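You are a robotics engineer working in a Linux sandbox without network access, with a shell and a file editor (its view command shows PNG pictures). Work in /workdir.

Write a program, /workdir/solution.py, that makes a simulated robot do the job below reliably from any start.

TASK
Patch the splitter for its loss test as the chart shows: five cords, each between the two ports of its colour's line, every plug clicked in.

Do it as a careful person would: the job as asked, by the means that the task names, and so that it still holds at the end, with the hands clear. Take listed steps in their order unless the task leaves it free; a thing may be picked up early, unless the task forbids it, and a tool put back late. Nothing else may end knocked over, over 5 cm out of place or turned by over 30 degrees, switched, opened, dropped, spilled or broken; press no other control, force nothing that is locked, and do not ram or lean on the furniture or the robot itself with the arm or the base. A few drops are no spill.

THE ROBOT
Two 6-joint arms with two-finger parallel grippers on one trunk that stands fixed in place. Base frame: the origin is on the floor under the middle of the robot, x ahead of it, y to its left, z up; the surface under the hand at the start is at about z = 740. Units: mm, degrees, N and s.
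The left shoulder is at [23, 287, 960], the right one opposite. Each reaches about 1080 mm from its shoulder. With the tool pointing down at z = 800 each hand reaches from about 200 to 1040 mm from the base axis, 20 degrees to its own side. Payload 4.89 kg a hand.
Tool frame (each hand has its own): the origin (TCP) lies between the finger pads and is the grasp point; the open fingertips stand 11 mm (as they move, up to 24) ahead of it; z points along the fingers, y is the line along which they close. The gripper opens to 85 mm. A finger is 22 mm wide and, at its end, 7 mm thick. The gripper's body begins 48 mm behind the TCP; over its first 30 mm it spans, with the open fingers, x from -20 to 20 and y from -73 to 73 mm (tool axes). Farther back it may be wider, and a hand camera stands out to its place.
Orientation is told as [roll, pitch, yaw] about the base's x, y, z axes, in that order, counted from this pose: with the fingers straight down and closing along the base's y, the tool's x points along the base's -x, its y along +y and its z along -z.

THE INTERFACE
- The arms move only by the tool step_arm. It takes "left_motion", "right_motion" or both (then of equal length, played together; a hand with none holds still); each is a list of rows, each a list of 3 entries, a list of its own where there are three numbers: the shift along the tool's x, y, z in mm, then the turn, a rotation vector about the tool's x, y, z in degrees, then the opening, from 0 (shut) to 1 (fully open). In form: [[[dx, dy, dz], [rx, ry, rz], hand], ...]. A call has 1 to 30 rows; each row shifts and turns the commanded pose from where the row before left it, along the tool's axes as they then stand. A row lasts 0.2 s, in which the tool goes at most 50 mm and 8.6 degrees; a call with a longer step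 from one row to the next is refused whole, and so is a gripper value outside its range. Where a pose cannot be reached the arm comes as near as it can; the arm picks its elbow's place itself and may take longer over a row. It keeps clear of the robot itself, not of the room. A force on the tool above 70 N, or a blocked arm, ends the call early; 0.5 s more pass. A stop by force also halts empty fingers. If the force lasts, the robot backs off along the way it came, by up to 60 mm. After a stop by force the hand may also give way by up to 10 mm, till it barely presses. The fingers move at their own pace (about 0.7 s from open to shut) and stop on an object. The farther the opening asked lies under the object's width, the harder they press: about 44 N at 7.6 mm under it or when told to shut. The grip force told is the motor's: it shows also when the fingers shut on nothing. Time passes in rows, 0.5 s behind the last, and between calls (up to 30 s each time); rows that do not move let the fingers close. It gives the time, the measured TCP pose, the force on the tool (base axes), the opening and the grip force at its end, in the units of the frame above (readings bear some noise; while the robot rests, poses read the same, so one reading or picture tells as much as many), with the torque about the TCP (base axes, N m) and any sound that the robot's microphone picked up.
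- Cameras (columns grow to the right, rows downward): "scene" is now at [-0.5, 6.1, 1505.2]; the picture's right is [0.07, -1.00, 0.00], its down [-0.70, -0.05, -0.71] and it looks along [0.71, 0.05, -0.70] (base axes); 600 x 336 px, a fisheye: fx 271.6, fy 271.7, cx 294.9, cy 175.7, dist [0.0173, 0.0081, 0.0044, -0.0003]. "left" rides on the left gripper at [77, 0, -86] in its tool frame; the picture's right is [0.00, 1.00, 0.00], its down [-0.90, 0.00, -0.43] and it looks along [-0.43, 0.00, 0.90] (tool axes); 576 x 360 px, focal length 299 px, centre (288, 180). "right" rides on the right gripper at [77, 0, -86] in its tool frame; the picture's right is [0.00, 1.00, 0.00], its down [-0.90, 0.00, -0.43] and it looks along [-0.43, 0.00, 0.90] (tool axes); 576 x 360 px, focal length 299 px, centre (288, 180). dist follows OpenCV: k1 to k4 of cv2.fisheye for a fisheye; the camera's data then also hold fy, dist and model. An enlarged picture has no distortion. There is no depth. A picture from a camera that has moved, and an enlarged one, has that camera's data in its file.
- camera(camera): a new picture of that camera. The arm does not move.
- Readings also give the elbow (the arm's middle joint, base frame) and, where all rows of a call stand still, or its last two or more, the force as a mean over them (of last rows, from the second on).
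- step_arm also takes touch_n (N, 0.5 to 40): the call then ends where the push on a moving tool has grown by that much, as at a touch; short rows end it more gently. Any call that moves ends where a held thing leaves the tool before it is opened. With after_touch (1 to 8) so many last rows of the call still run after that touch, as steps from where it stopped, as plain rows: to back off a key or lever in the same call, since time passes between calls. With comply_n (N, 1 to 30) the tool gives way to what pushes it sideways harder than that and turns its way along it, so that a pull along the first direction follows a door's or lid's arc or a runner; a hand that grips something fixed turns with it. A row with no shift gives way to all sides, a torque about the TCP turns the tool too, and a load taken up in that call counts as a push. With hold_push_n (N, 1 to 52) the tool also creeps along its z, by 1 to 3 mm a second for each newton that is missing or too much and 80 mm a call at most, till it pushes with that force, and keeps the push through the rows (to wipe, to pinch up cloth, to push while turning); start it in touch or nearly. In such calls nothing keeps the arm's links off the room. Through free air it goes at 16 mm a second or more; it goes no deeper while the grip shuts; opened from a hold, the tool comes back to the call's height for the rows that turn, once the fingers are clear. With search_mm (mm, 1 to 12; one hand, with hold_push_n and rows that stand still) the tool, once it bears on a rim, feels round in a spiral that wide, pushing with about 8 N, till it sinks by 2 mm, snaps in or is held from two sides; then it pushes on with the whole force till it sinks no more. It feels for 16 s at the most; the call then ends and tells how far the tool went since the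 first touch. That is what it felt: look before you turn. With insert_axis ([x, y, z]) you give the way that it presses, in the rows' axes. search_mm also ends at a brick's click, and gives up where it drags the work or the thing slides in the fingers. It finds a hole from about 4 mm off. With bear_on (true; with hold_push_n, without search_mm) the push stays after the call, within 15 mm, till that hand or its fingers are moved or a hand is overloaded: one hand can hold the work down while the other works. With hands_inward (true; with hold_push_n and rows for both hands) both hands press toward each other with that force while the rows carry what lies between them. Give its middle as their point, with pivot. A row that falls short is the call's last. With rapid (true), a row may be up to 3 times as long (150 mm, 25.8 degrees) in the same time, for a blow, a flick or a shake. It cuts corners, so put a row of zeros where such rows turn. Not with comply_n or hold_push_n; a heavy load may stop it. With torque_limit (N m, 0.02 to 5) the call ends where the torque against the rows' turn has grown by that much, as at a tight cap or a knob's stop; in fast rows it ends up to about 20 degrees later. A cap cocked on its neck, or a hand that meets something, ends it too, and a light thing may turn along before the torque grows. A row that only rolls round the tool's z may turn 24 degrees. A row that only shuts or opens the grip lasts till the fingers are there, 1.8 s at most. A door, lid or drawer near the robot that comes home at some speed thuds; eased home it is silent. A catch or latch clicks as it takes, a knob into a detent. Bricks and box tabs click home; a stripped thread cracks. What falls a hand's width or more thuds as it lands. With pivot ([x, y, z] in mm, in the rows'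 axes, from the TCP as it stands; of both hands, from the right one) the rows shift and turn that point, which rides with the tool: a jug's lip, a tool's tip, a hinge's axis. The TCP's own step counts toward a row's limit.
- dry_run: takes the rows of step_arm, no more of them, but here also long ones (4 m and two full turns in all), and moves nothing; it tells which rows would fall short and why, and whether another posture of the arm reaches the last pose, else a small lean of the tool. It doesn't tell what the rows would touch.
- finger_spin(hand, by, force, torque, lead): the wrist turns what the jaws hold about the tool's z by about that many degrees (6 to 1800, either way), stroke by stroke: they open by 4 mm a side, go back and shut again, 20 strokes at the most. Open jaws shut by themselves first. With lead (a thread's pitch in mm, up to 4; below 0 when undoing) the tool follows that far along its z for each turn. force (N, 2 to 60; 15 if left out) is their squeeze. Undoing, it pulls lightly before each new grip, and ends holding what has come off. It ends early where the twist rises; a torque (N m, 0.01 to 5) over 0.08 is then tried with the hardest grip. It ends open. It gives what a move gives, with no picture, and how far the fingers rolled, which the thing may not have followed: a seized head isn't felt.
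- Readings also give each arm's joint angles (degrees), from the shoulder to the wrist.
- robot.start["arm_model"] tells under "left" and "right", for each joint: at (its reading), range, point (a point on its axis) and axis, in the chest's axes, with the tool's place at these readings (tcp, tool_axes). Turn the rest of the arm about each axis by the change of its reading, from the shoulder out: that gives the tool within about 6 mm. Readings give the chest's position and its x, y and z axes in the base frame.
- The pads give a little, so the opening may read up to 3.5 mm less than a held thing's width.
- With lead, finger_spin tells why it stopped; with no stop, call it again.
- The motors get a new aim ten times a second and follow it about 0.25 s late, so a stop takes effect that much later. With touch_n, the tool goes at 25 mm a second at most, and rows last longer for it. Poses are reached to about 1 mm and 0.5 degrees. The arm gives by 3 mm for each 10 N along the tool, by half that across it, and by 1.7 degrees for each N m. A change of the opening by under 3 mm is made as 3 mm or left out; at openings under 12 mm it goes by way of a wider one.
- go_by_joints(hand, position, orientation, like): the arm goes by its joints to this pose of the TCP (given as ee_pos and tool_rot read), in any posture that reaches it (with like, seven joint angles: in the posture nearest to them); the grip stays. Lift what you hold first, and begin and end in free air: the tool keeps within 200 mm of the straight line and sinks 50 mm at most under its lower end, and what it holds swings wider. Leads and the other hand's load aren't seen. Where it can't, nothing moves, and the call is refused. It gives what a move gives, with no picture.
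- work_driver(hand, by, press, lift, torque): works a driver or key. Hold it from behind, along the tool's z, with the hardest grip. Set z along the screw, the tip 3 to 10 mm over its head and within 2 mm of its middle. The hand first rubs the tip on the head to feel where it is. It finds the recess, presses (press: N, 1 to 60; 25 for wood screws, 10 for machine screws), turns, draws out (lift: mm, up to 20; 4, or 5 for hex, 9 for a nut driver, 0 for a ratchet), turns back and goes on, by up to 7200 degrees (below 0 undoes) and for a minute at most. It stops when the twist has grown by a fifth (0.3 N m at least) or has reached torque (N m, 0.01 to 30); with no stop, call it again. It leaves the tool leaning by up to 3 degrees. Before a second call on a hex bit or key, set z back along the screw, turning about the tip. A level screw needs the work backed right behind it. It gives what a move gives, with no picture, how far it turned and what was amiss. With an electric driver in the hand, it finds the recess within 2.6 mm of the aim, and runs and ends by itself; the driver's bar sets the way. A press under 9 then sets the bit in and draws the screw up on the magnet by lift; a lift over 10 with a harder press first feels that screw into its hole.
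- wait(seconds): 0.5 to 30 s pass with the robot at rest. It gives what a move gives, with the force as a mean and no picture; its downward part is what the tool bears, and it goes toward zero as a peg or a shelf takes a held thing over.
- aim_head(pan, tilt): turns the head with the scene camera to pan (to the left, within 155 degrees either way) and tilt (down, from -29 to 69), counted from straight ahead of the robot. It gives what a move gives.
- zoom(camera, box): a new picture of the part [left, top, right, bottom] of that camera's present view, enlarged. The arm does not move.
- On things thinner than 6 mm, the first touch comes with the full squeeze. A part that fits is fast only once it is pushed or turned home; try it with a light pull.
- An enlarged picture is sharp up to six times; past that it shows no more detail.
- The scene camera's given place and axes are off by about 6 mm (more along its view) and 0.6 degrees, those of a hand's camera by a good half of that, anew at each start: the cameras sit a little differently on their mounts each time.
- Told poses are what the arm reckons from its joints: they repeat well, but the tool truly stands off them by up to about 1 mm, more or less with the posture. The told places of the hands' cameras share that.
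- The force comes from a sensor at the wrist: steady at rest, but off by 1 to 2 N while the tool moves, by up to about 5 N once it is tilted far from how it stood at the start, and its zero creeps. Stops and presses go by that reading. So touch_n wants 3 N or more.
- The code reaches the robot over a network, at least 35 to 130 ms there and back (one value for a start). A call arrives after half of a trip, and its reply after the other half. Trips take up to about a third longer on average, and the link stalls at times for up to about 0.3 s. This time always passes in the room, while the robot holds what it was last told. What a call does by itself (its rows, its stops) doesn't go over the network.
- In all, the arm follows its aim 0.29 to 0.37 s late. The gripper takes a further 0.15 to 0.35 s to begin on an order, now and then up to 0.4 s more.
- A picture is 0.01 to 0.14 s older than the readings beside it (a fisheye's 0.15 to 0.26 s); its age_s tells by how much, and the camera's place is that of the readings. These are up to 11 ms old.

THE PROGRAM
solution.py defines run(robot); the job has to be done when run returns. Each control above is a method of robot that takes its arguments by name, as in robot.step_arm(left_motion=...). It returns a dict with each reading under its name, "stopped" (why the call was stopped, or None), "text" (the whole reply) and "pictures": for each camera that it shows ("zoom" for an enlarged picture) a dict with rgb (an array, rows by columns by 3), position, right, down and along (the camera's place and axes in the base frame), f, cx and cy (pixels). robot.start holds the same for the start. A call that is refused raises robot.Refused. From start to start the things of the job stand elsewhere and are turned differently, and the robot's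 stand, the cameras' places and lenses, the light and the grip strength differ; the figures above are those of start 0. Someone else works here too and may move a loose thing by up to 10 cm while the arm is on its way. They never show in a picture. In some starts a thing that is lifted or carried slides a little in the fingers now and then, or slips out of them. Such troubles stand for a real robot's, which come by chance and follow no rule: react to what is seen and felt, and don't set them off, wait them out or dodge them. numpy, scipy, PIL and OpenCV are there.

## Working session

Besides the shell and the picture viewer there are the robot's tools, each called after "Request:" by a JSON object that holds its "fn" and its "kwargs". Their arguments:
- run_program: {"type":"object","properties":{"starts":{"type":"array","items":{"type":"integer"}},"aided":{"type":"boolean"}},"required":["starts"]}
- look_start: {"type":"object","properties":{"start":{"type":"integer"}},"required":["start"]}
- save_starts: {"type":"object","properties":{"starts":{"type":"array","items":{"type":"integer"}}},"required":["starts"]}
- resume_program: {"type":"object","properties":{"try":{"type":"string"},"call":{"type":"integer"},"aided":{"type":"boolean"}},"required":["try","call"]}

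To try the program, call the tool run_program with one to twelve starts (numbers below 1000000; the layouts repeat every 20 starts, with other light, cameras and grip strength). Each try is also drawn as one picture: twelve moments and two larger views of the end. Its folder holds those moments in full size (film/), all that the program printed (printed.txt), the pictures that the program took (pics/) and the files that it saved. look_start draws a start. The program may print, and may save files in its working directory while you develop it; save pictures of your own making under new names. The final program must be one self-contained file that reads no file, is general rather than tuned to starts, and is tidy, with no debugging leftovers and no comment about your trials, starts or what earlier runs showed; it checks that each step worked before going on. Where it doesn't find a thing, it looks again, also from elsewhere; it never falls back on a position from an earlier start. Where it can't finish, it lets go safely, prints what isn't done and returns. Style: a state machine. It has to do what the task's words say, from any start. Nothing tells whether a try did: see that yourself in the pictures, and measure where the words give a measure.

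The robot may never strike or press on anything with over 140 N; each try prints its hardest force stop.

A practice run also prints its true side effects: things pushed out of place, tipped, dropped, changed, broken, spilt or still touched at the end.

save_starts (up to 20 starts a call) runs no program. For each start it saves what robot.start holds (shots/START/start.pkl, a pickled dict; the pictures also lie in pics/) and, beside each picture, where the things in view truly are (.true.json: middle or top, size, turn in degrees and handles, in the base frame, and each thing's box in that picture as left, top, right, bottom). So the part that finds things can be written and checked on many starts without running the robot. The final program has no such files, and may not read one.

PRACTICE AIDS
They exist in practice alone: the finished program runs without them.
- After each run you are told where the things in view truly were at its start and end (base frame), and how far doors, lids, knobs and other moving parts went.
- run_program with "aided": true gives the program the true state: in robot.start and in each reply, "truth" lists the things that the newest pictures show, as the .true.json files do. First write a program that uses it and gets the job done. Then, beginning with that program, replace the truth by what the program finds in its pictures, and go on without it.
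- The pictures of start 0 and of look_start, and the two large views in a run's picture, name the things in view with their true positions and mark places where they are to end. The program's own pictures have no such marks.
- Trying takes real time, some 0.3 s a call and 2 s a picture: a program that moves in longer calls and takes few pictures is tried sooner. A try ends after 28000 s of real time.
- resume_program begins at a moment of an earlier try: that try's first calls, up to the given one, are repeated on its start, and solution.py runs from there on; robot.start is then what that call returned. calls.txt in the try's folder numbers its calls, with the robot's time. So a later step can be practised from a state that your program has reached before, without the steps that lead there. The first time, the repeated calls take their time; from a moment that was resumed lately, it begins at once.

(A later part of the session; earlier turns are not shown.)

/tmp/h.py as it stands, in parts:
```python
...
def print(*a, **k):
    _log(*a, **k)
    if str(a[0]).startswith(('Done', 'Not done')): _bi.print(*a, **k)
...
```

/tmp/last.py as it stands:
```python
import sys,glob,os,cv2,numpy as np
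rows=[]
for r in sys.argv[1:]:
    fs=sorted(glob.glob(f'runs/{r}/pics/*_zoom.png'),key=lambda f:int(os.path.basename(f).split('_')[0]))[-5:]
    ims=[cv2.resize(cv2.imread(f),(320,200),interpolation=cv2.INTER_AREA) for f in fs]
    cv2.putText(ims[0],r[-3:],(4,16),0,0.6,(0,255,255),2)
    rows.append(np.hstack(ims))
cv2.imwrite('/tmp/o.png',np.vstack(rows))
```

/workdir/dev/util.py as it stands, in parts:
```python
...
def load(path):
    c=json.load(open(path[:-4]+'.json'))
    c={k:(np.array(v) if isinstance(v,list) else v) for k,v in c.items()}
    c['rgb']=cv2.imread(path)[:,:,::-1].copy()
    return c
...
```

View /tmp/o.png

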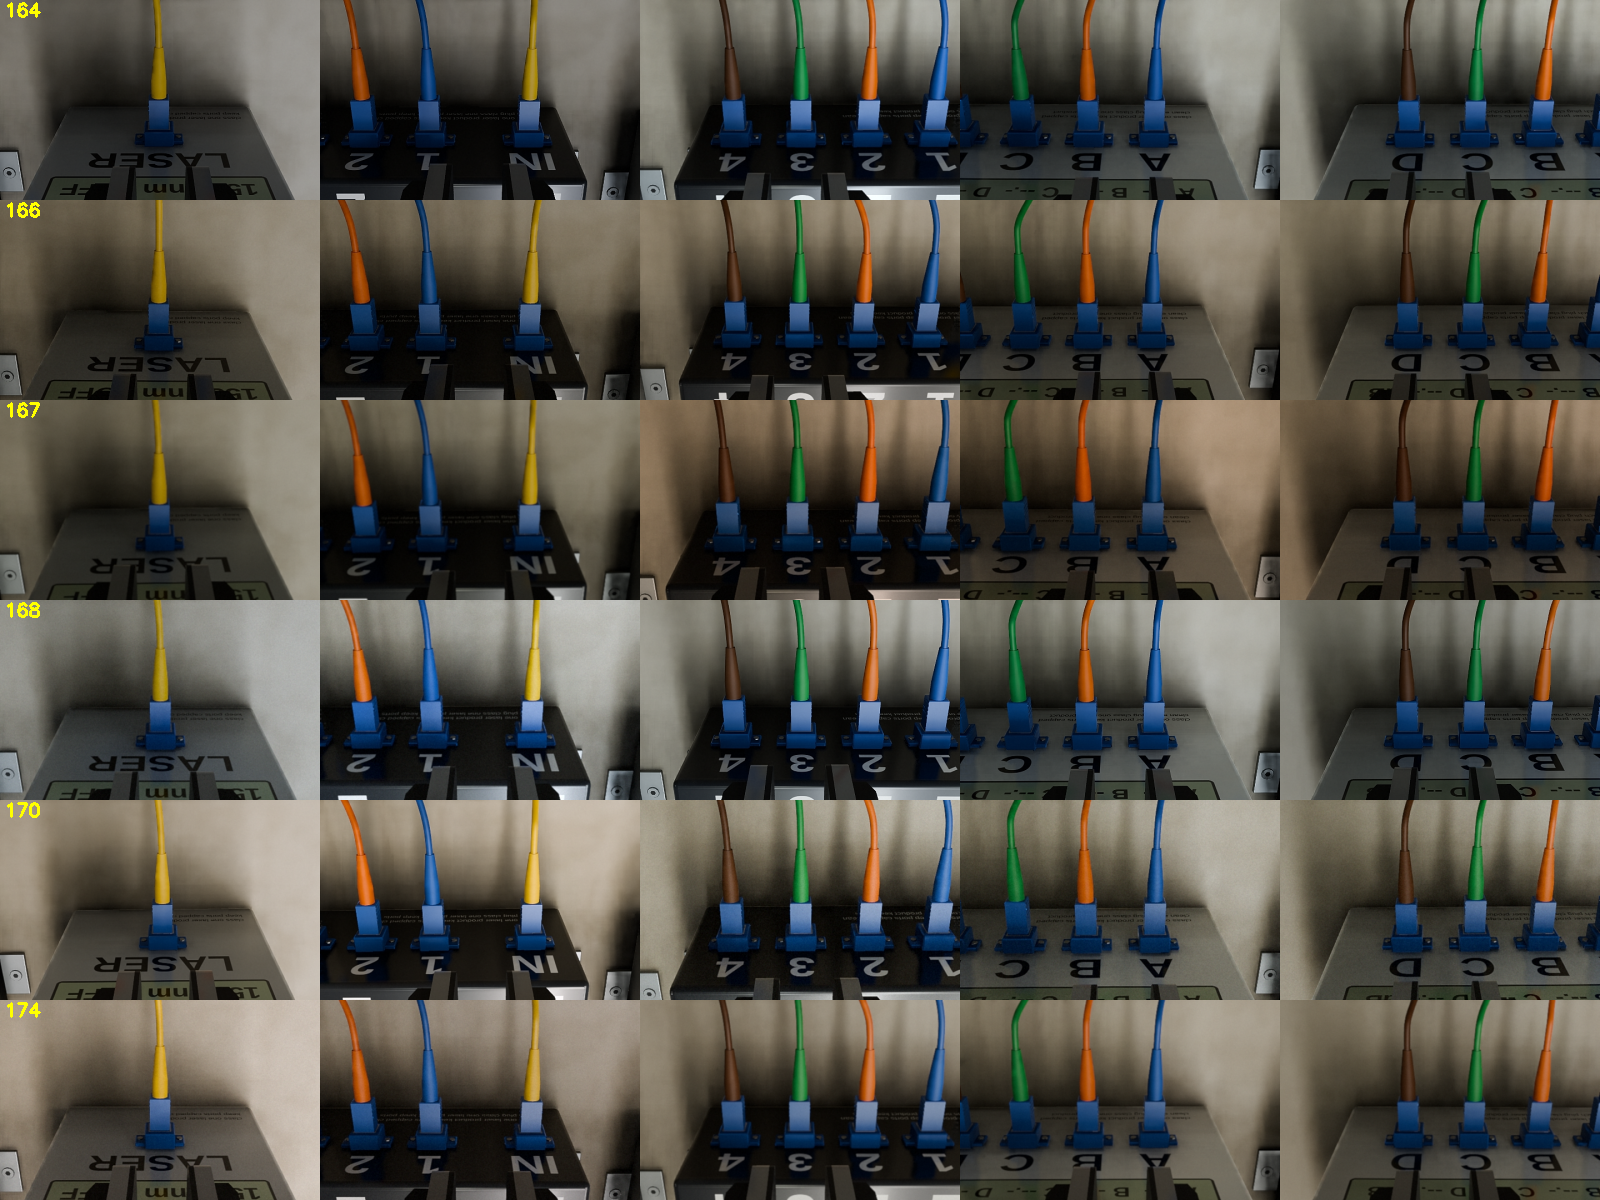

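Request:
{"fn": "run_program", "kwargs": {"starts": [176,177,178,179,180,181,182,183,194,213,218,231]}}

```text
start 176: the program ran to its end; ended at 1122 s after 492 calls; force stops 0; side effects: none; picture: runs/041_start176/film.png
truly, at the start (base frame, mm): yellow test cord middle [668.0, 38.0, 742.0]; yellow cord plug middle [786.0, 47.0, 744.0], turned -98.0 degrees; yellow cord plug middle [779.0, -4.0, 744.0], turned -98.0 degrees; blue test cord middle [673.0, -135.0, 742.0]; blue cord plug middle [786.0, -130.0, 744.0], turned -103.0 degrees; blue cord plug middle [787.0, -183.0, 744.0], turned -102.0 degrees; orange test cord middle [605.0, 184.0, 742.0]; orange cord plug middle [721.0, 180.0, 744.0], turned -105.0 degrees; orange cord plug middle [708.0, 130.0, 744.0], turned -105.0 degrees; green test cord middle [551.0, -162.0, 741.0]; green cord plug middle [667.0, -170.0, 744.0], turned -103.0 degrees; green cord plug middle [654.0, -215.0, 744.0], turned -105.0 degrees; brown test cord middle [607.0, -79.0, 743.0]; brown cord plug middle [722.0, -52.0, 744.0], turned -90.0 degrees; brown cord plug middle [720.0, -103.0, 744.0], turned -90.0 degrees; teal sample bobbin middle [680.0, -625.0, 758.0], turned 180.0 degrees
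truly, at the end (base frame, mm): yellow test cord middle [724.0, 82.0, 761.0]; yellow cord plug middle [832.0, 150.0, 788.0], turned -90.0 degrees; yellow cord plug middle [832.0, 22.0, 788.0], turned -90.0 degrees; blue test cord middle [732.0, -132.0, 763.0]; blue cord plug middle [832.0, -26.0, 788.0], turned -90.0 degrees; blue cord plug middle [832.0, -232.0, 788.0], turned -90.0 degrees; orange test cord middle [735.0, -162.0, 763.0]; orange cord plug middle [832.0, -58.0, 788.0], turned -90.0 degrees; orange cord plug middle [832.0, -264.0, 788.0], turned -90.0 degrees; green test cord middle [736.0, -193.0, 761.0]; green cord plug middle [832.0, -90.0, 788.0], turned -90.0 degrees; green cord plug middle [832.0, -296.0, 788.0], turned -90.0 degrees; brown test cord middle [736.0, -224.0, 760.0]; brown cord plug middle [832.0, -122.0, 788.0], turned -90.0 degrees; brown cord plug middle [832.0, -328.0, 788.0], turned -90.0 degrees; folded blue t-shirt middle [606.0, 659.0, 788.0], turned -90.0 degrees
Chart: yellow LASER to IN, blue 1 to A, orange 2 to B, green 3 to C, brown 4 to D
The brown plug has clicked into D.
The brown plug has clicked into 4.
The green plug has clicked into C.
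The green plug has clicked into 3.
The orange plug has clicked into B.
The orange plug has clicked into 2.
The yellow plug has clicked into IN.
The yellow plug has clicked into LASER.
The blue plug has clicked into A.
The blue plug has clicked into 1.
Done: all five cords are patched.

start 177: the program ran to its end; ended at 1084 s after 500 calls; force stops 0; side effects: none; picture: runs/041_start177/film.png
truly, at the start (base frame, mm): yellow test cord middle [469.0, 84.0, 742.0]; yellow cord plug middle [575.0, 138.0, 744.0], turned -75.0 degrees; yellow cord plug middle [588.0, 88.0, 744.0], turned -75.0 degrees; blue test cord middle [497.0, -126.0, 742.0]; blue cord plug middle [612.0, -97.0, 744.0], turned -88.0 degrees; blue cord plug middle [613.0, -149.0, 744.0], turned -88.0 degrees; orange test cord middle [478.0, 207.0, 742.0]; orange cord plug middle [591.0, 235.0, 744.0], turned -89.0 degrees; orange cord plug middle [592.0, 183.0, 744.0], turned -89.0 degrees; green test cord middle [481.0, -305.0, 742.0]; green cord plug middle [561.0, -220.0, 744.0], turned -56.0 degrees; green cord plug middle [590.0, -264.0, 744.0], turned -56.0 degrees; brown test cord middle [500.0, -35.0, 742.0]; brown cord plug middle [607.0, 8.0, 744.0], turned -81.0 degrees; brown cord plug middle [616.0, -43.0, 744.0], turned -81.0 degrees; brown sample bobbin middle [615.0, -575.0, 758.0], turned 180.0 degrees
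truly, at the end (base frame, mm): yellow test cord middle [575.0, 132.0, 760.0]; yellow cord plug middle [682.0, 200.0, 788.0], turned -90.0 degrees; yellow cord plug middle [682.0, 72.0, 788.0], turned -90.0 degrees; blue test cord middle [583.0, -84.0, 762.0]; blue cord plug middle [682.0, 24.0, 788.0], turned -90.0 degrees; blue cord plug middle [682.0, -182.0, 788.0], turned -90.0 degrees; orange test cord middle [585.0, -113.0, 762.0]; orange cord plug middle [682.0, -8.0, 788.0], turned -90.0 degrees; orange cord plug middle [682.0, -214.0, 788.0], turned -90.0 degrees; green test cord middle [586.0, -142.0, 761.0]; green cord plug middle [682.0, -40.0, 788.0], turned -90.0 degrees; green cord plug middle [682.0, -246.0, 788.0], turned -90.0 degrees; brown test cord middle [586.0, -175.0, 760.0]; brown cord plug middle [682.0, -72.0, 788.0], turned -90.0 degrees; brown cord plug middle [682.0, -278.0, 788.0], turned -90.0 degrees; teal sample bobbin middle [530.0, -575.0, 758.0], turned 180.0 degrees
Chart: yellow LASER to IN, blue 1 to A, orange 2 to B, green 3 to C, brown 4 to D
The brown plug has clicked into D.
The brown plug has clicked into 4.
The green plug has clicked into C.
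The green plug has clicked into 3.
The orange plug has clicked into B.
The orange plug has clicked into 2.
The blue plug has clicked into A.
The blue plug has clicked into 1.
The yellow plug has clicked into IN.
The yellow plug has clicked into LASER.
Done: all five cords are patched.

start 178: the program ran to its end; ended at 1217 s after 538 calls; force stops 0; side effects: none; picture: runs/041_start178/film.png
truly, at the start (base frame, mm): yellow test cord middle [589.0, 78.0, 742.0]; yellow cord plug middle [708.0, 69.0, 744.0], turned -107.0 degrees; yellow cord plug middle [692.0, 19.0, 744.0], turned -107.0 degrees; blue test cord middle [535.0, -54.0, 742.0]; blue cord plug middle [654.0, -66.0, 744.0], turned -108.0 degrees; blue cord plug middle [637.0, -116.0, 744.0], turned -108.0 degrees; orange test cord middle [643.0, 189.0, 742.0]; orange cord plug middle [746.0, 243.0, 744.0], turned -75.0 degrees; orange cord plug middle [759.0, 193.0, 744.0], turned -75.0 degrees; green test cord middle [599.0, -318.0, 742.0]; green cord plug middle [682.0, -237.0, 744.0], turned -58.0 degrees; green cord plug middle [709.0, -281.0, 744.0], turned -58.0 degrees; brown test cord middle [627.0, -47.0, 742.0]; brown cord plug middle [740.0, -26.0, 744.0], turned -92.0 degrees; brown cord plug middle [738.0, -78.0, 744.0], turned -92.0 degrees
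truly, at the end (base frame, mm): yellow test cord middle [675.0, 82.0, 760.0]; yellow cord plug middle [782.0, 150.0, 788.0], turned -90.0 degrees; yellow cord plug middle [782.0, 22.0, 788.0], turned -90.0 degrees; blue test cord middle [683.0, -125.0, 761.0]; blue cord plug middle [782.0, -26.0, 788.0], turned -90.0 degrees; blue cord plug middle [782.0, -232.0, 788.0], turned -90.0 degrees; orange test cord middle [686.0, -171.0, 763.0]; orange cord plug middle [782.0, -58.0, 788.0], turned -90.0 degrees; orange cord plug middle [782.0, -264.0, 788.0], turned -90.0 degrees; green test cord middle [688.0, -188.0, 759.0]; green cord plug middle [782.0, -90.0, 788.0], turned -90.0 degrees; green cord plug middle [782.0, -296.0, 788.0], turned -90.0 degrees; brown test cord middle [685.0, -225.0, 758.0]; brown cord plug middle [781.0, -122.0, 787.0], turned -90.0 degrees; brown cord plug middle [782.0, -328.0, 788.0], turned -90.0 degrees; folded blue t-shirt middle [556.0, 659.0, 788.0], turned -90.0 degrees
Chart: yellow LASER to IN, blue 1 to A, orange 2 to B, green 3 to C, brown 4 to D
The brown plug has clicked into D.
The brown plug has clicked into 4.
The green plug has clicked into C.
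The green plug has clicked into 3.
The blue plug has clicked into A.
The blue plug has clicked into 1.
The orange plug has clicked into B.
The orange plug has clicked into 2.
The yellow plug has clicked into IN.
The yellow plug has clicked into LASER.
Done: all five cords are patched.

start 179: the program ran to its end; ended at 1232 s after 523 calls; force stops 0; side effects: none; picture: runs/041_start179/film.png
truly, at the start (base frame, mm): yellow test cord middle [485.0, 22.0, 743.0]; yellow cord plug middle [611.0, 45.0, 744.0], turned -88.0 degrees; yellow cord plug middle [591.0, -4.0, 744.0], turned -92.0 degrees; blue test cord middle [523.0, -139.0, 742.0]; blue cord plug middle [642.0, -135.0, 744.0], turned -101.0 degrees; blue cord plug middle [632.0, -186.0, 744.0], turned -101.0 degrees; orange test cord middle [470.0, 197.0, 742.0]; orange cord plug middle [586.0, 188.0, 744.0], turned -107.0 degrees; orange cord plug middle [570.0, 138.0, 744.0], turned -107.0 degrees; green test cord middle [541.0, -373.0, 742.0]; green cord plug middle [634.0, -303.0, 744.0], turned -66.0 degrees; green cord plug middle [655.0, -350.0, 744.0], turned -66.0 degrees; brown test cord middle [511.0, -45.0, 743.0]; brown cord plug middle [625.0, -41.0, 744.0], turned -99.0 degrees; brown cord plug middle [619.0, -93.0, 744.0], turned -99.0 degrees; teal sample bobbin middle [530.0, -625.0, 758.0], turned -180.0 degrees
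truly, at the end (base frame, mm): yellow test cord middle [575.0, 81.0, 760.0]; yellow cord plug middle [682.0, 150.0, 788.0], turned -90.0 degrees; yellow cord plug middle [682.0, 22.0, 788.0], turned -90.0 degrees; blue test cord middle [582.0, -133.0, 762.0]; blue cord plug middle [682.0, -26.0, 788.0], turned -90.0 degrees; blue cord plug middle [682.0, -232.0, 788.0], turned -90.0 degrees; orange test cord middle [586.0, -162.0, 762.0]; orange cord plug middle [682.0, -58.0, 788.0], turned -90.0 degrees; orange cord plug middle [682.0, -264.0, 788.0], turned -90.0 degrees; green test cord middle [586.0, -193.0, 761.0]; green cord plug middle [682.0, -296.0, 788.0], turned -90.0 degrees; brown test cord middle [586.0, -224.0, 760.0]; brown cord plug middle [682.0, -122.0, 788.0], turned -90.0 degrees; brown cord plug middle [682.0, -328.0, 788.0], turned -90.0 degrees; teal sample bobbin middle [530.0, -625.0, 758.0], turned -180.0 degrees; folded blue t-shirt middle [456.0, 659.0, 788.0], turned -90.0 degrees
Chart: yellow LASER to IN, blue 1 to A, orange 2 to B, green 3 to C, brown 4 to D
The brown plug has clicked into D.
The brown plug has clicked into 4.
The green plug has clicked into C.
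The green plug has clicked into 3.
The orange plug has clicked into B.
The orange plug has clicked into 2.
The blue plug has clicked into A.
The blue plug has clicked into 1.
The yellow plug has clicked into IN.
The yellow plug has clicked into LASER.
Done: all five cords are patched.

start 180: the program ran to its end; ended at 1146 s after 522 calls; force stops 0; side effects: none; picture: runs/041_start180/film.png
truly, at the start (base frame, mm): yellow test cord middle [622.0, 73.0, 742.0]; yellow cord plug middle [741.0, 79.0, 744.0], turned -100.0 degrees; yellow cord plug middle [732.0, 28.0, 744.0], turned -100.0 degrees; blue test cord middle [598.0, -170.0, 742.0]; blue cord plug middle [701.0, -111.0, 744.0], turned -73.0 degrees; blue cord plug middle [716.0, -161.0, 744.0], turned -73.0 degrees; orange test cord middle [672.0, 181.0, 742.0]; orange cord plug middle [787.0, 170.0, 744.0], turned -108.0 degrees; orange cord plug middle [771.0, 120.0, 744.0], turned -108.0 degrees; green test cord middle [687.0, -203.0, 742.0]; green cord plug middle [793.0, -150.0, 744.0], turned -81.0 degrees; green cord plug middle [802.0, -201.0, 744.0], turned -81.0 degrees; brown test cord middle [681.0, -108.0, 742.0]; brown cord plug middle [780.0, -47.0, 744.0], turned -69.0 degrees; brown cord plug middle [797.0, -96.0, 744.0], turned -70.0 degrees
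truly, at the end (base frame, mm): yellow test cord middle [725.0, 82.0, 760.0]; yellow cord plug middle [832.0, 150.0, 788.0], turned -90.0 degrees; yellow cord plug middle [832.0, 22.0, 788.0], turned -90.0 degrees; blue test cord middle [733.0, -135.0, 763.0]; blue cord plug middle [832.0, -26.0, 788.0], turned -90.0 degrees; blue cord plug middle [832.0, -232.0, 788.0], turned -90.0 degrees; orange test cord middle [736.0, -158.0, 763.0]; orange cord plug middle [832.0, -58.0, 788.0], turned -90.0 degrees; orange cord plug middle [832.0, -264.0, 788.0], turned -90.0 degrees; green test cord middle [737.0, -197.0, 760.0]; green cord plug middle [832.0, -90.0, 788.0], turned -90.0 degrees; green cord plug middle [832.0, -296.0, 788.0], turned -90.0 degrees; brown test cord middle [736.0, -221.0, 760.0]; brown cord plug middle [832.0, -122.0, 788.0], turned -90.0 degrees; brown cord plug middle [832.0, -328.0, 788.0], turned -90.0 degrees; folded blue t-shirt middle [606.0, 659.0, 788.0], turned -90.0 degrees
Chart: yellow LASER to IN, blue 1 to A, orange 2 to B, green 3 to C, brown 4 to D
The brown plug has clicked into D.
The brown plug has clicked into 4.
The green plug has clicked into C.
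The green plug has clicked into 3.
The orange plug has clicked into B.
The orange plug has clicked into 2.
The blue plug has clicked into A.
The blue plug has clicked into 1.
The yellow plug has clicked into IN.
The yellow plug has clicked into LASER.
Done: all five cords are patched.

start 181: the program ran to its end; ended at 1044 s after 484 calls; force stops 0; side effects: none; picture: runs/041_start181/film.png
truly, at the start (base frame, mm): yellow test cord middle [427.0, 184.0, 742.0]; yellow cord plug middle [538.0, 227.0, 744.0], turned -82.0 degrees; yellow cord plug middle [546.0, 176.0, 744.0], turned -82.0 degrees; blue test cord middle [423.0, -41.0, 742.0]; blue cord plug middle [540.0, -10.0, 744.0], turned -90.0 degrees; blue cord plug middle [538.0, -62.0, 744.0], turned -89.0 degrees; orange test cord middle [470.0, 377.0, 742.0]; orange cord plug middle [586.0, 373.0, 744.0], turned -105.0 degrees; orange cord plug middle [573.0, 323.0, 744.0], turned -105.0 degrees; green test cord middle [465.0, -69.0, 743.0]; green cord plug middle [575.0, -104.0, 744.0], turned -120.0 degrees; green cord plug middle [550.0, -149.0, 744.0], turned -120.0 degrees; brown test cord middle [471.0, 84.0, 742.0]; brown cord plug middle [585.0, 106.0, 744.0], turned -92.0 degrees; brown cord plug middle [584.0, 54.0, 744.0], turned -92.0 degrees; brown sample bobbin middle [565.0, -475.0, 758.0], turned 180.0 degrees
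truly, at the end (base frame, mm): yellow test cord middle [525.0, 232.0, 760.0]; yellow cord plug middle [632.0, 300.0, 788.0], turned -90.0 degrees; yellow cord plug middle [632.0, 172.0, 788.0], turned -90.0 degrees; blue test cord middle [532.0, 15.0, 762.0]; blue cord plug middle [632.0, -82.0, 788.0], turned -90.0 degrees; orange test cord middle [536.0, -18.0, 763.0]; orange cord plug middle [632.0, 92.0, 788.0], turned -90.0 degrees; orange cord plug middle [632.0, -114.0, 788.0], turned -90.0 degrees; green test cord middle [538.0, -38.0, 761.0]; green cord plug middle [632.0, -146.0, 788.0], turned -90.0 degrees; brown test cord middle [536.0, -75.0, 760.0]; brown cord plug middle [632.0, 28.0, 788.0], turned -90.0 degrees; brown cord plug middle [632.0, -178.0, 788.0], turned -90.0 degrees; teal sample bobbin middle [480.0, -475.0, 758.0], turned 180.0 degrees; brown sample bobbin middle [565.0, -475.0, 758.0], turned 180.0 degrees; white sample bobbin middle [480.0, -555.0, 758.0], turned 180.0 degrees
Chart: yellow LASER to IN, blue 1 to A, orange 2 to B, green 3 to C, brown 4 to D
The brown plug has clicked into D.
The brown plug has clicked into 4.
The green plug has clicked into C.
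The green plug has clicked into 3.
The orange plug has clicked into B.
The orange plug has clicked into 2.
The blue plug has clicked into A.
The blue plug has clicked into 1.
The yellow plug has clicked into IN.
The yellow plug has clicked into LASER.
Done: all five cords are patched.

start 182: the program ran to its end; ended at 1210 s after 527 calls; force stops 0; side effects: none; picture: runs/041_start182/film.png
truly, at the start (base frame, mm): yellow test cord middle [550.0, 168.0, 742.0]; yellow cord plug middle [669.0, 166.0, 744.0], turned -104.0 degrees; yellow cord plug middle [657.0, 115.0, 744.0], turned -104.0 degrees; blue test cord middle [541.0, -50.0, 742.0]; blue cord plug middle [660.0, -58.0, 744.0], turned -106.0 degrees; blue cord plug middle [645.0, -108.0, 744.0], turned -106.0 degrees; orange test cord middle [551.0, 292.0, 742.0]; orange cord plug middle [664.0, 320.0, 744.0], turned -89.0 degrees; orange cord plug middle [665.0, 268.0, 744.0], turned -89.0 degrees; green test cord middle [545.0, -217.0, 742.0]; green cord plug middle [657.0, -184.0, 744.0], turned -86.0 degrees; green cord plug middle [660.0, -236.0, 744.0], turned -86.0 degrees; brown test cord middle [574.0, -21.0, 743.0]; brown cord plug middle [674.0, 36.0, 744.0], turned -74.0 degrees; brown cord plug middle [690.0, -14.0, 744.0], turned -74.0 degrees; brown sample bobbin middle [665.0, -525.0, 758.0], turned 180.0 degrees
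truly, at the end (base frame, mm): yellow test cord middle [625.0, 182.0, 760.0]; yellow cord plug middle [732.0, 250.0, 788.0], turned -90.0 degrees; yellow cord plug middle [732.0, 122.0, 788.0], turned -90.0 degrees; blue test cord middle [632.0, -31.0, 761.0]; blue cord plug middle [732.0, 74.0, 788.0], turned -90.0 degrees; blue cord plug middle [732.0, -132.0, 788.0], turned -90.0 degrees; orange test cord middle [636.0, -64.0, 763.0]; orange cord plug middle [732.0, 42.0, 788.0], turned -90.0 degrees; orange cord plug middle [732.0, -164.0, 788.0], turned -90.0 degrees; green test cord middle [636.0, -92.0, 761.0]; green cord plug middle [732.0, -196.0, 788.0], turned -90.0 degrees; brown test cord middle [636.0, -125.0, 760.0]; brown cord plug middle [732.0, -22.0, 788.0], turned -90.0 degrees; brown cord plug middle [732.0, -228.0, 788.0], turned -90.0 degrees; teal sample bobbin middle [580.0, -525.0, 758.0], turned 180.0 degrees; white sample bobbin middle [580.0, -605.0, 758.0], turned 180.0 degrees
Chart: yellow LASER to IN, blue 1 to A, orange 2 to B, green 3 to C, brown 4 to D
The brown plug has clicked into D.
The brown plug has clicked into 4.
The green plug has clicked into C.
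The green plug has clicked into 3.
The blue plug has clicked into A.
The blue plug has clicked into 1.
The orange plug has clicked into B.
The orange plug has clicked into 2.
The yellow plug has clicked into IN.
The yellow plug has clicked into LASER.
Done: all five cords are patched.

start 183: the program ran to its end; ended at 1086 s after 502 calls; force stops 0; side effects: none; picture: runs/041_start183/film.png
truly, at the start (base frame, mm): yellow test cord middle [678.0, 105.0, 742.0]; yellow cord plug middle [790.0, 145.0, 744.0], turned -83.0 degrees; yellow cord plug middle [796.0, 94.0, 744.0], turned -83.0 degrees; blue test cord middle [624.0, -90.0, 742.0]; blue cord plug middle [742.0, -106.0, 744.0], turned -110.0 degrees; blue cord plug middle [724.0, -155.0, 744.0], turned -110.0 degrees; orange test cord middle [572.0, 56.0, 743.0]; orange cord plug middle [681.0, 99.0, 744.0], turned -78.0 degrees; orange cord plug middle [687.0, 48.0, 744.0], turned -79.0 degrees; green test cord middle [633.0, -180.0, 742.0]; green cord plug middle [742.0, -221.0, 744.0], turned -123.0 degrees; green cord plug middle [713.0, -264.0, 744.0], turned -123.0 degrees; brown test cord middle [639.0, 6.0, 742.0]; brown cord plug middle [755.0, 3.0, 744.0], turned -104.0 degrees; brown cord plug middle [742.0, -47.0, 744.0], turned -104.0 degrees; teal sample bobbin middle [680.0, -575.0, 758.0], turned 180.0 degrees
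truly, at the end (base frame, mm): yellow test cord middle [725.0, 131.0, 760.0]; yellow cord plug middle [832.0, 200.0, 788.0], turned -90.0 degrees; blue test cord middle [732.0, -84.0, 763.0]; blue cord plug middle [832.0, 24.0, 788.0], turned -90.0 degrees; blue cord plug middle [832.0, -182.0, 788.0], turned -90.0 degrees; orange test cord middle [736.0, -119.0, 763.0]; orange cord plug middle [832.0, -8.0, 788.0], turned -90.0 degrees; orange cord plug middle [832.0, -214.0, 788.0], turned -90.0 degrees; green test cord middle [737.0, -137.0, 761.0]; green cord plug middle [832.0, -246.0, 788.0], turned -90.0 degrees; brown test cord middle [736.0, -174.0, 760.0]; brown cord plug middle [832.0, -72.0, 788.0], turned -90.0 degrees; brown cord plug middle [832.0, -278.0, 788.0], turned -90.0 degrees; teal sample bobbin middle [680.0, -575.0, 758.0], turned 180.0 degrees; folded blue t-shirt middle [606.0, 709.0, 788.0], turned -90.0 degrees; folded blue t-shirt middle [612.0, 710.0, 769.0], turned -89.0 degrees
Chart: yellow LASER to IN, blue 1 to A, orange 2 to B, green 3 to C, brown 4 to D
The brown plug has clicked into D.
The brown plug has clicked into 4.
The green plug has clicked into C.
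The green plug has clicked into 3.
The orange plug has clicked into B.
The orange plug has clicked into 2.
The blue plug has clicked into A.
The blue plug has clicked into 1.
The yellow plug has clicked into IN.
The yellow plug has clicked into LASER.
Done: all five cords are patched.

start 194: the program ran to its end; ended at 1365 s after 612 calls; force stops 0; side effects: none; picture: runs/041_start194/film.png
truly, at the start (base frame, mm): yellow test cord middle [657.0, 78.0, 742.0]; yellow cord plug middle [730.0, 173.0, 744.0], turned -53.0 degrees; yellow cord plug middle [763.0, 131.0, 744.0], turned -52.0 degrees; blue test cord middle [614.0, -30.0, 742.0]; blue cord plug middle [733.0, -24.0, 744.0], turned -100.0 degrees; blue cord plug middle [724.0, -75.0, 744.0], turned -100.0 degrees; orange test cord middle [635.0, 266.0, 742.0]; orange cord plug middle [743.0, 307.0, 744.0], turned -82.0 degrees; orange cord plug middle [751.0, 256.0, 744.0], turned -82.0 degrees; green test cord middle [581.0, -143.0, 742.0]; green cord plug middle [692.0, -110.0, 744.0], turned -86.0 degrees; green cord plug middle [696.0, -161.0, 744.0], turned -86.0 degrees; brown test cord middle [652.0, 64.0, 744.0]; brown cord plug middle [767.0, 92.0, 744.0], turned -90.0 degrees; brown cord plug middle [764.0, 39.0, 744.0], turned -89.0 degrees; teal sample bobbin middle [680.0, -525.0, 758.0], turned 180.0 degrees
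truly, at the end (base frame, mm): yellow test cord middle [724.0, 180.0, 761.0]; yellow cord plug middle [832.0, 122.0, 787.0], turned 90.0 degrees; yellow cord plug middle [832.0, 250.0, 788.0], turned 90.0 degrees; blue test cord middle [732.0, -33.0, 763.0]; blue cord plug middle [832.0, 74.0, 788.0], turned -90.0 degrees; blue cord plug middle [832.0, -132.0, 788.0], turned -90.0 degrees; orange test cord middle [736.0, -70.0, 763.0]; orange cord plug middle [832.0, 42.0, 788.0], turned -90.0 degrees; orange cord plug middle [832.0, -164.0, 788.0], turned -90.0 degrees; green test cord middle [738.0, -86.0, 761.0]; green cord plug middle [832.0, 10.0, 788.0], turned -90.0 degrees; green cord plug middle [832.0, -196.0, 788.0], turned -90.0 degrees; brown test cord middle [736.0, -127.0, 761.0]; brown cord plug middle [832.0, -22.0, 788.0], turned -90.0 degrees; brown cord plug middle [832.0, -228.0, 788.0], turned -90.0 degrees; teal sample bobbin middle [680.0, -525.0, 758.0], turned 180.0 degrees
Chart: yellow LASER to IN, blue 1 to A, orange 2 to B, green 3 to C, brown 4 to D
The brown plug has clicked into D.
The brown plug has clicked into 4.
The green plug has clicked into C.
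The green plug has clicked into 3.
The orange plug has clicked into B.
The orange plug has clicked into 2.
The yellow plug has clicked into IN.
The yellow plug has clicked into LASER.
The blue plug has clicked into A.
The blue plug has clicked into 1.
Done: all five cords are patched.

start 213: the program ran to its end; ended at 1217 s after 530 calls; force stops 0; side effects: none; picture: runs/041_start213/film.png
truly, at the start (base frame, mm): yellow test cord middle [509.0, 30.0, 743.0]; yellow cord plug middle [624.0, 51.0, 744.0], turned -92.0 degrees; yellow cord plug middle [623.0, -1.0, 744.0], turned -92.0 degrees; blue test cord middle [569.0, -152.0, 742.0]; blue cord plug middle [687.0, -146.0, 744.0], turned -100.0 degrees; blue cord plug middle [679.0, -197.0, 744.0], turned -100.0 degrees; orange test cord middle [443.0, 109.0, 740.0]; orange cord plug middle [559.0, 103.0, 744.0], turned -106.0 degrees; orange cord plug middle [545.0, 53.0, 744.0], turned -106.0 degrees; green test cord middle [489.0, -268.0, 742.0]; green cord plug middle [598.0, -226.0, 744.0], turned -82.0 degrees; green cord plug middle [605.0, -277.0, 744.0], turned -82.0 degrees; brown test cord middle [589.0, 20.0, 742.0]; brown cord plug middle [701.0, -12.0, 744.0], turned -119.0 degrees; brown cord plug middle [676.0, -58.0, 744.0], turned -119.0 degrees
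truly, at the end (base frame, mm): yellow test cord middle [624.0, 84.0, 761.0]; yellow cord plug middle [732.0, 150.0, 788.0], turned -90.0 degrees; yellow cord plug middle [732.0, 22.0, 788.0], turned -90.0 degrees; blue test cord middle [632.0, -134.0, 762.0]; blue cord plug middle [732.0, -26.0, 788.0], turned -90.0 degrees; blue cord plug middle [731.0, -232.0, 787.0], turned -90.0 degrees; orange test cord middle [637.0, -163.0, 761.0]; orange cord plug middle [732.0, -58.0, 788.0], turned -90.0 degrees; orange cord plug middle [732.0, -264.0, 788.0], turned -90.0 degrees; green test cord middle [636.0, -192.0, 760.0]; green cord plug middle [732.0, -296.0, 788.0], turned -90.0 degrees; brown test cord middle [636.0, -224.0, 760.0]; brown cord plug middle [732.0, -122.0, 788.0], turned -90.0 degrees; brown cord plug middle [732.0, -328.0, 788.0], turned -90.0 degrees; folded blue t-shirt middle [506.0, 659.0, 788.0], turned -90.0 degrees; teal sample bobbin middle [580.0, -625.0, 758.0], turned 180.0 degrees
Chart: yellow LASER to IN, blue 1 to A, orange 2 to B, green 3 to C, brown 4 to D
The brown plug has clicked into D.
The brown plug has clicked into 4.
The green plug has clicked into C.
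The green plug has clicked into 3.
The orange plug has clicked into B.
The orange plug has clicked into 2.
The blue plug has clicked into A.
The blue plug has clicked into 1.
The yellow plug has clicked into IN.
The yellow plug has clicked into LASER.
Done: all five cords are patched.

start 218: the program ran to its end; ended at 1186 s after 520 calls; force stops 0; side effects: none; picture: runs/041_start218/film.png
truly, at the start (base frame, mm): yellow test cord middle [589.0, 78.0, 742.0]; yellow cord plug middle [708.0, 69.0, 744.0], turned -107.0 degrees; yellow cord plug middle [692.0, 19.0, 744.0], turned -107.0 degrees; blue test cord middle [535.0, -54.0, 742.0]; blue cord plug middle [654.0, -66.0, 744.0], turned -108.0 degrees; blue cord plug middle [637.0, -116.0, 744.0], turned -108.0 degrees; orange test cord middle [643.0, 189.0, 742.0]; orange cord plug middle [746.0, 243.0, 744.0], turned -75.0 degrees; orange cord plug middle [759.0, 193.0, 744.0], turned -75.0 degrees; green test cord middle [599.0, -318.0, 742.0]; green cord plug middle [682.0, -237.0, 744.0], turned -58.0 degrees; green cord plug middle [709.0, -281.0, 744.0], turned -58.0 degrees; brown test cord middle [627.0, -47.0, 742.0]; brown cord plug middle [740.0, -26.0, 744.0], turned -92.0 degrees; brown cord plug middle [738.0, -78.0, 744.0], turned -92.0 degrees; teal sample bobbin middle [630.0, -625.0, 758.0], turned 180.0 degrees
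truly, at the end (base frame, mm): yellow test cord middle [675.0, 82.0, 760.0]; yellow cord plug middle [782.0, 150.0, 788.0], turned -90.0 degrees; yellow cord plug middle [782.0, 22.0, 788.0], turned -90.0 degrees; blue test cord middle [683.0, -125.0, 762.0]; blue cord plug middle [782.0, -26.0, 788.0], turned -90.0 degrees; blue cord plug middle [782.0, -232.0, 788.0], turned -90.0 degrees; orange test cord middle [686.0, -171.0, 763.0]; orange cord plug middle [782.0, -58.0, 788.0], turned -90.0 degrees; orange cord plug middle [782.0, -264.0, 788.0], turned -90.0 degrees; green test cord middle [688.0, -187.0, 759.0]; green cord plug middle [782.0, -90.0, 788.0], turned -90.0 degrees; green cord plug middle [782.0, -296.0, 788.0], turned -90.0 degrees; brown test cord middle [686.0, -225.0, 759.0]; brown cord plug middle [782.0, -122.0, 788.0], turned -90.0 degrees; brown cord plug middle [782.0, -328.0, 788.0], turned -90.0 degrees; folded blue t-shirt middle [556.0, 659.0, 788.0], turned -90.0 degrees
Chart: yellow LASER to IN, blue 1 to A, orange 2 to B, green 3 to C, brown 4 to D
The brown plug has clicked into D.
The brown plug has clicked into 4.
The green plug has clicked into C.
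The green plug has clicked into 3.
The blue plug has clicked into A.
The blue plug has clicked into 1.
The orange plug has clicked into B.
The orange plug has clicked into 2.
The yellow plug has clicked into IN.
The yellow plug has clicked into LASER.
Done: all five cords are patched.

start 231: the program ran to its end; ended at 1142 s after 486 calls; force stops 0; side effects: none; picture: runs/041_start231/film.png
truly, at the start (base frame, mm): yellow test cord middle [452.0, 4.0, 742.0]; yellow cord plug middle [571.0, 0.0, 744.0], turned -104.0 degrees; yellow cord plug middle [558.0, -50.0, 744.0], turned -104.0 degrees; blue test cord middle [483.0, -202.0, 742.0]; blue cord plug middle [602.0, -191.0, 744.0], turned -97.0 degrees; blue cord plug middle [595.0, -243.0, 744.0], turned -97.0 degrees; orange test cord middle [535.0, 105.0, 742.0]; orange cord plug middle [635.0, 163.0, 744.0], turned -73.0 degrees; orange cord plug middle [651.0, 114.0, 744.0], turned -73.0 degrees; green test cord middle [526.0, -304.0, 742.0]; green cord plug middle [642.0, -299.0, 744.0], turned -101.0 degrees; green cord plug middle [632.0, -351.0, 744.0], turned -101.0 degrees; brown test cord middle [498.0, -102.0, 742.0]; brown cord plug middle [612.0, -82.0, 744.0], turned -93.0 degrees; brown cord plug middle [610.0, -134.0, 744.0], turned -93.0 degrees; brown sample bobbin middle [615.0, -675.0, 758.0], turned -180.0 degrees
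truly, at the end (base frame, mm): yellow test cord middle [575.0, 32.0, 761.0]; yellow cord plug middle [682.0, 100.0, 788.0], turned -90.0 degrees; yellow cord plug middle [682.0, -28.0, 788.0], turned -90.0 degrees; blue test cord middle [582.0, -182.0, 762.0]; blue cord plug middle [682.0, -76.0, 788.0], turned -90.0 degrees; blue cord plug middle [682.0, -282.0, 787.0], turned -90.0 degrees; orange test cord middle [586.0, -212.0, 762.0]; orange cord plug middle [682.0, -108.0, 788.0], turned -90.0 degrees; orange cord plug middle [682.0, -314.0, 788.0], turned -90.0 degrees; green test cord middle [586.0, -243.0, 761.0]; green cord plug middle [682.0, -140.0, 788.0], turned -90.0 degrees; green cord plug middle [682.0, -346.0, 788.0], turned -90.0 degrees; brown test cord middle [586.0, -274.0, 760.0]; brown cord plug middle [682.0, -172.0, 788.0], turned -90.0 degrees; brown cord plug middle [682.0, -378.0, 788.0], turned -90.0 degrees; folded blue t-shirt middle [456.0, 609.0, 788.0], turned -90.0 degrees
Chart: yellow LASER to IN, blue 1 to A, orange 2 to B, green 3 to C, brown 4 to D
The brown plug has clicked into D.
The brown plug has clicked into 4.
The green plug has clicked into C.
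The green plug has clicked into 3.
The orange plug has clicked into B.
The orange plug has clicked into 2.
The yellow plug has clicked into IN.
The yellow plug has clicked into LASER.
The blue plug has clicked into A.
The blue plug has clicked into 1.
Done: all five cords are patched.
```

```bash
cd /workdir && python3 /tmp/last.py 041_start178 041_start179 041_start181 041_start182 041_start183 041_start213; cat runs/04[01]_*/printed.txt | grep -c -E "^Done"; cat runs/04[01]_*/printed.txt | grep -c -E "Setback|Not done"; cat runs/04[01]_*/calls.txt | sed -E 's/^[0-9]+ [0-9.]+ s //' | sed -E 's/[0-9.-]+/N/g' | cut -c1-110 | sort | uniq -c | sort -rn | head -20; python3 - <<'F'
import json,glob,numpy as np
n=0
for r in sorted(glob.glob('/workdir/runs/04[01]_*')):
    k=0
    for j in glob.glob(r+'/pics/*_zoom.json'):
        d=json.load(open(j))
        if 'right' in d and abs(d['right'][2])>0.55: k+=1
    if k: print(r,k,'rolled views')
F
md5sum solution.py dev/final_v3.py runs/041_start231/solution.py; grep -n -E "open\(|pickle|truth|import " solution.py
```

```text
24
0
   9678 step_arm
   2601 zoom
     24 camera
     24 aim_head
047a50a5b51261a8f36b0e18b0d7039e  solution.py
047a50a5b51261a8f36b0e18b0d7039e  dev/final_v3.py
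047a50a5b51261a8f36b0e18b0d7039e  runs/041_start231/solution.py
8:import math
10:import cv2
11:import numpy as np
12:from scipy import ndimage
13:from scipy.optimize import least_squares
14:from scipy.spatial.transform import Rotation
```

View /tmp/o.png

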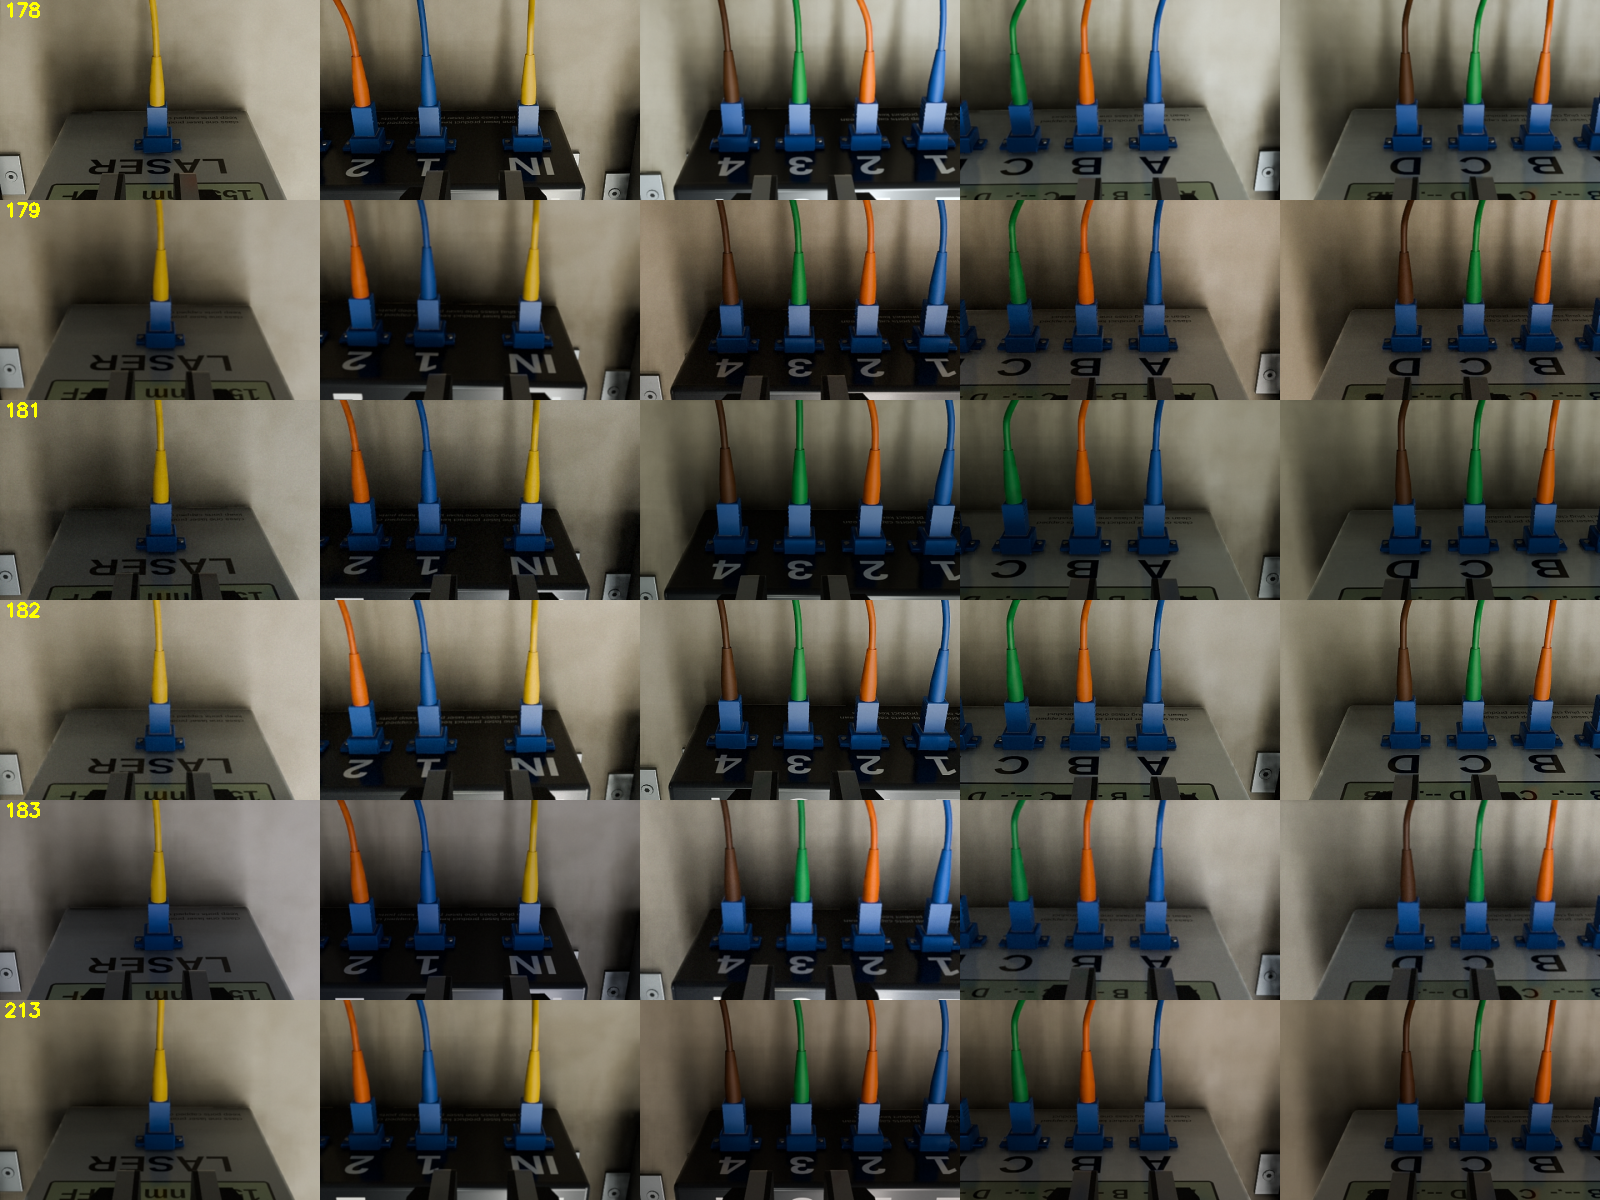

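```bash
cd /workdir && python3 - <<'F'
import json,glob
for pat in ('038_*','039_*','040_*','041_*'):
    js=glob.glob(f'/workdir/runs/{pat}/pics/*_zoom.json')
    ds=[json.load(open(j)) for j in js]
    print(pat,len(ds),sum('right' in d for d in ds),sum(abs(d['right'][2])>0.55 for d in ds if 'right' in d))
print(list(ds[0]))
F
```

```text
038_* 9 9 2
039_* 111 111 6
040_* 1296 1296 0
041_* 1305 1305 0
['position', 'right', 'down', 'along', 'f', 'cx', 'cy', 'age_s']
```

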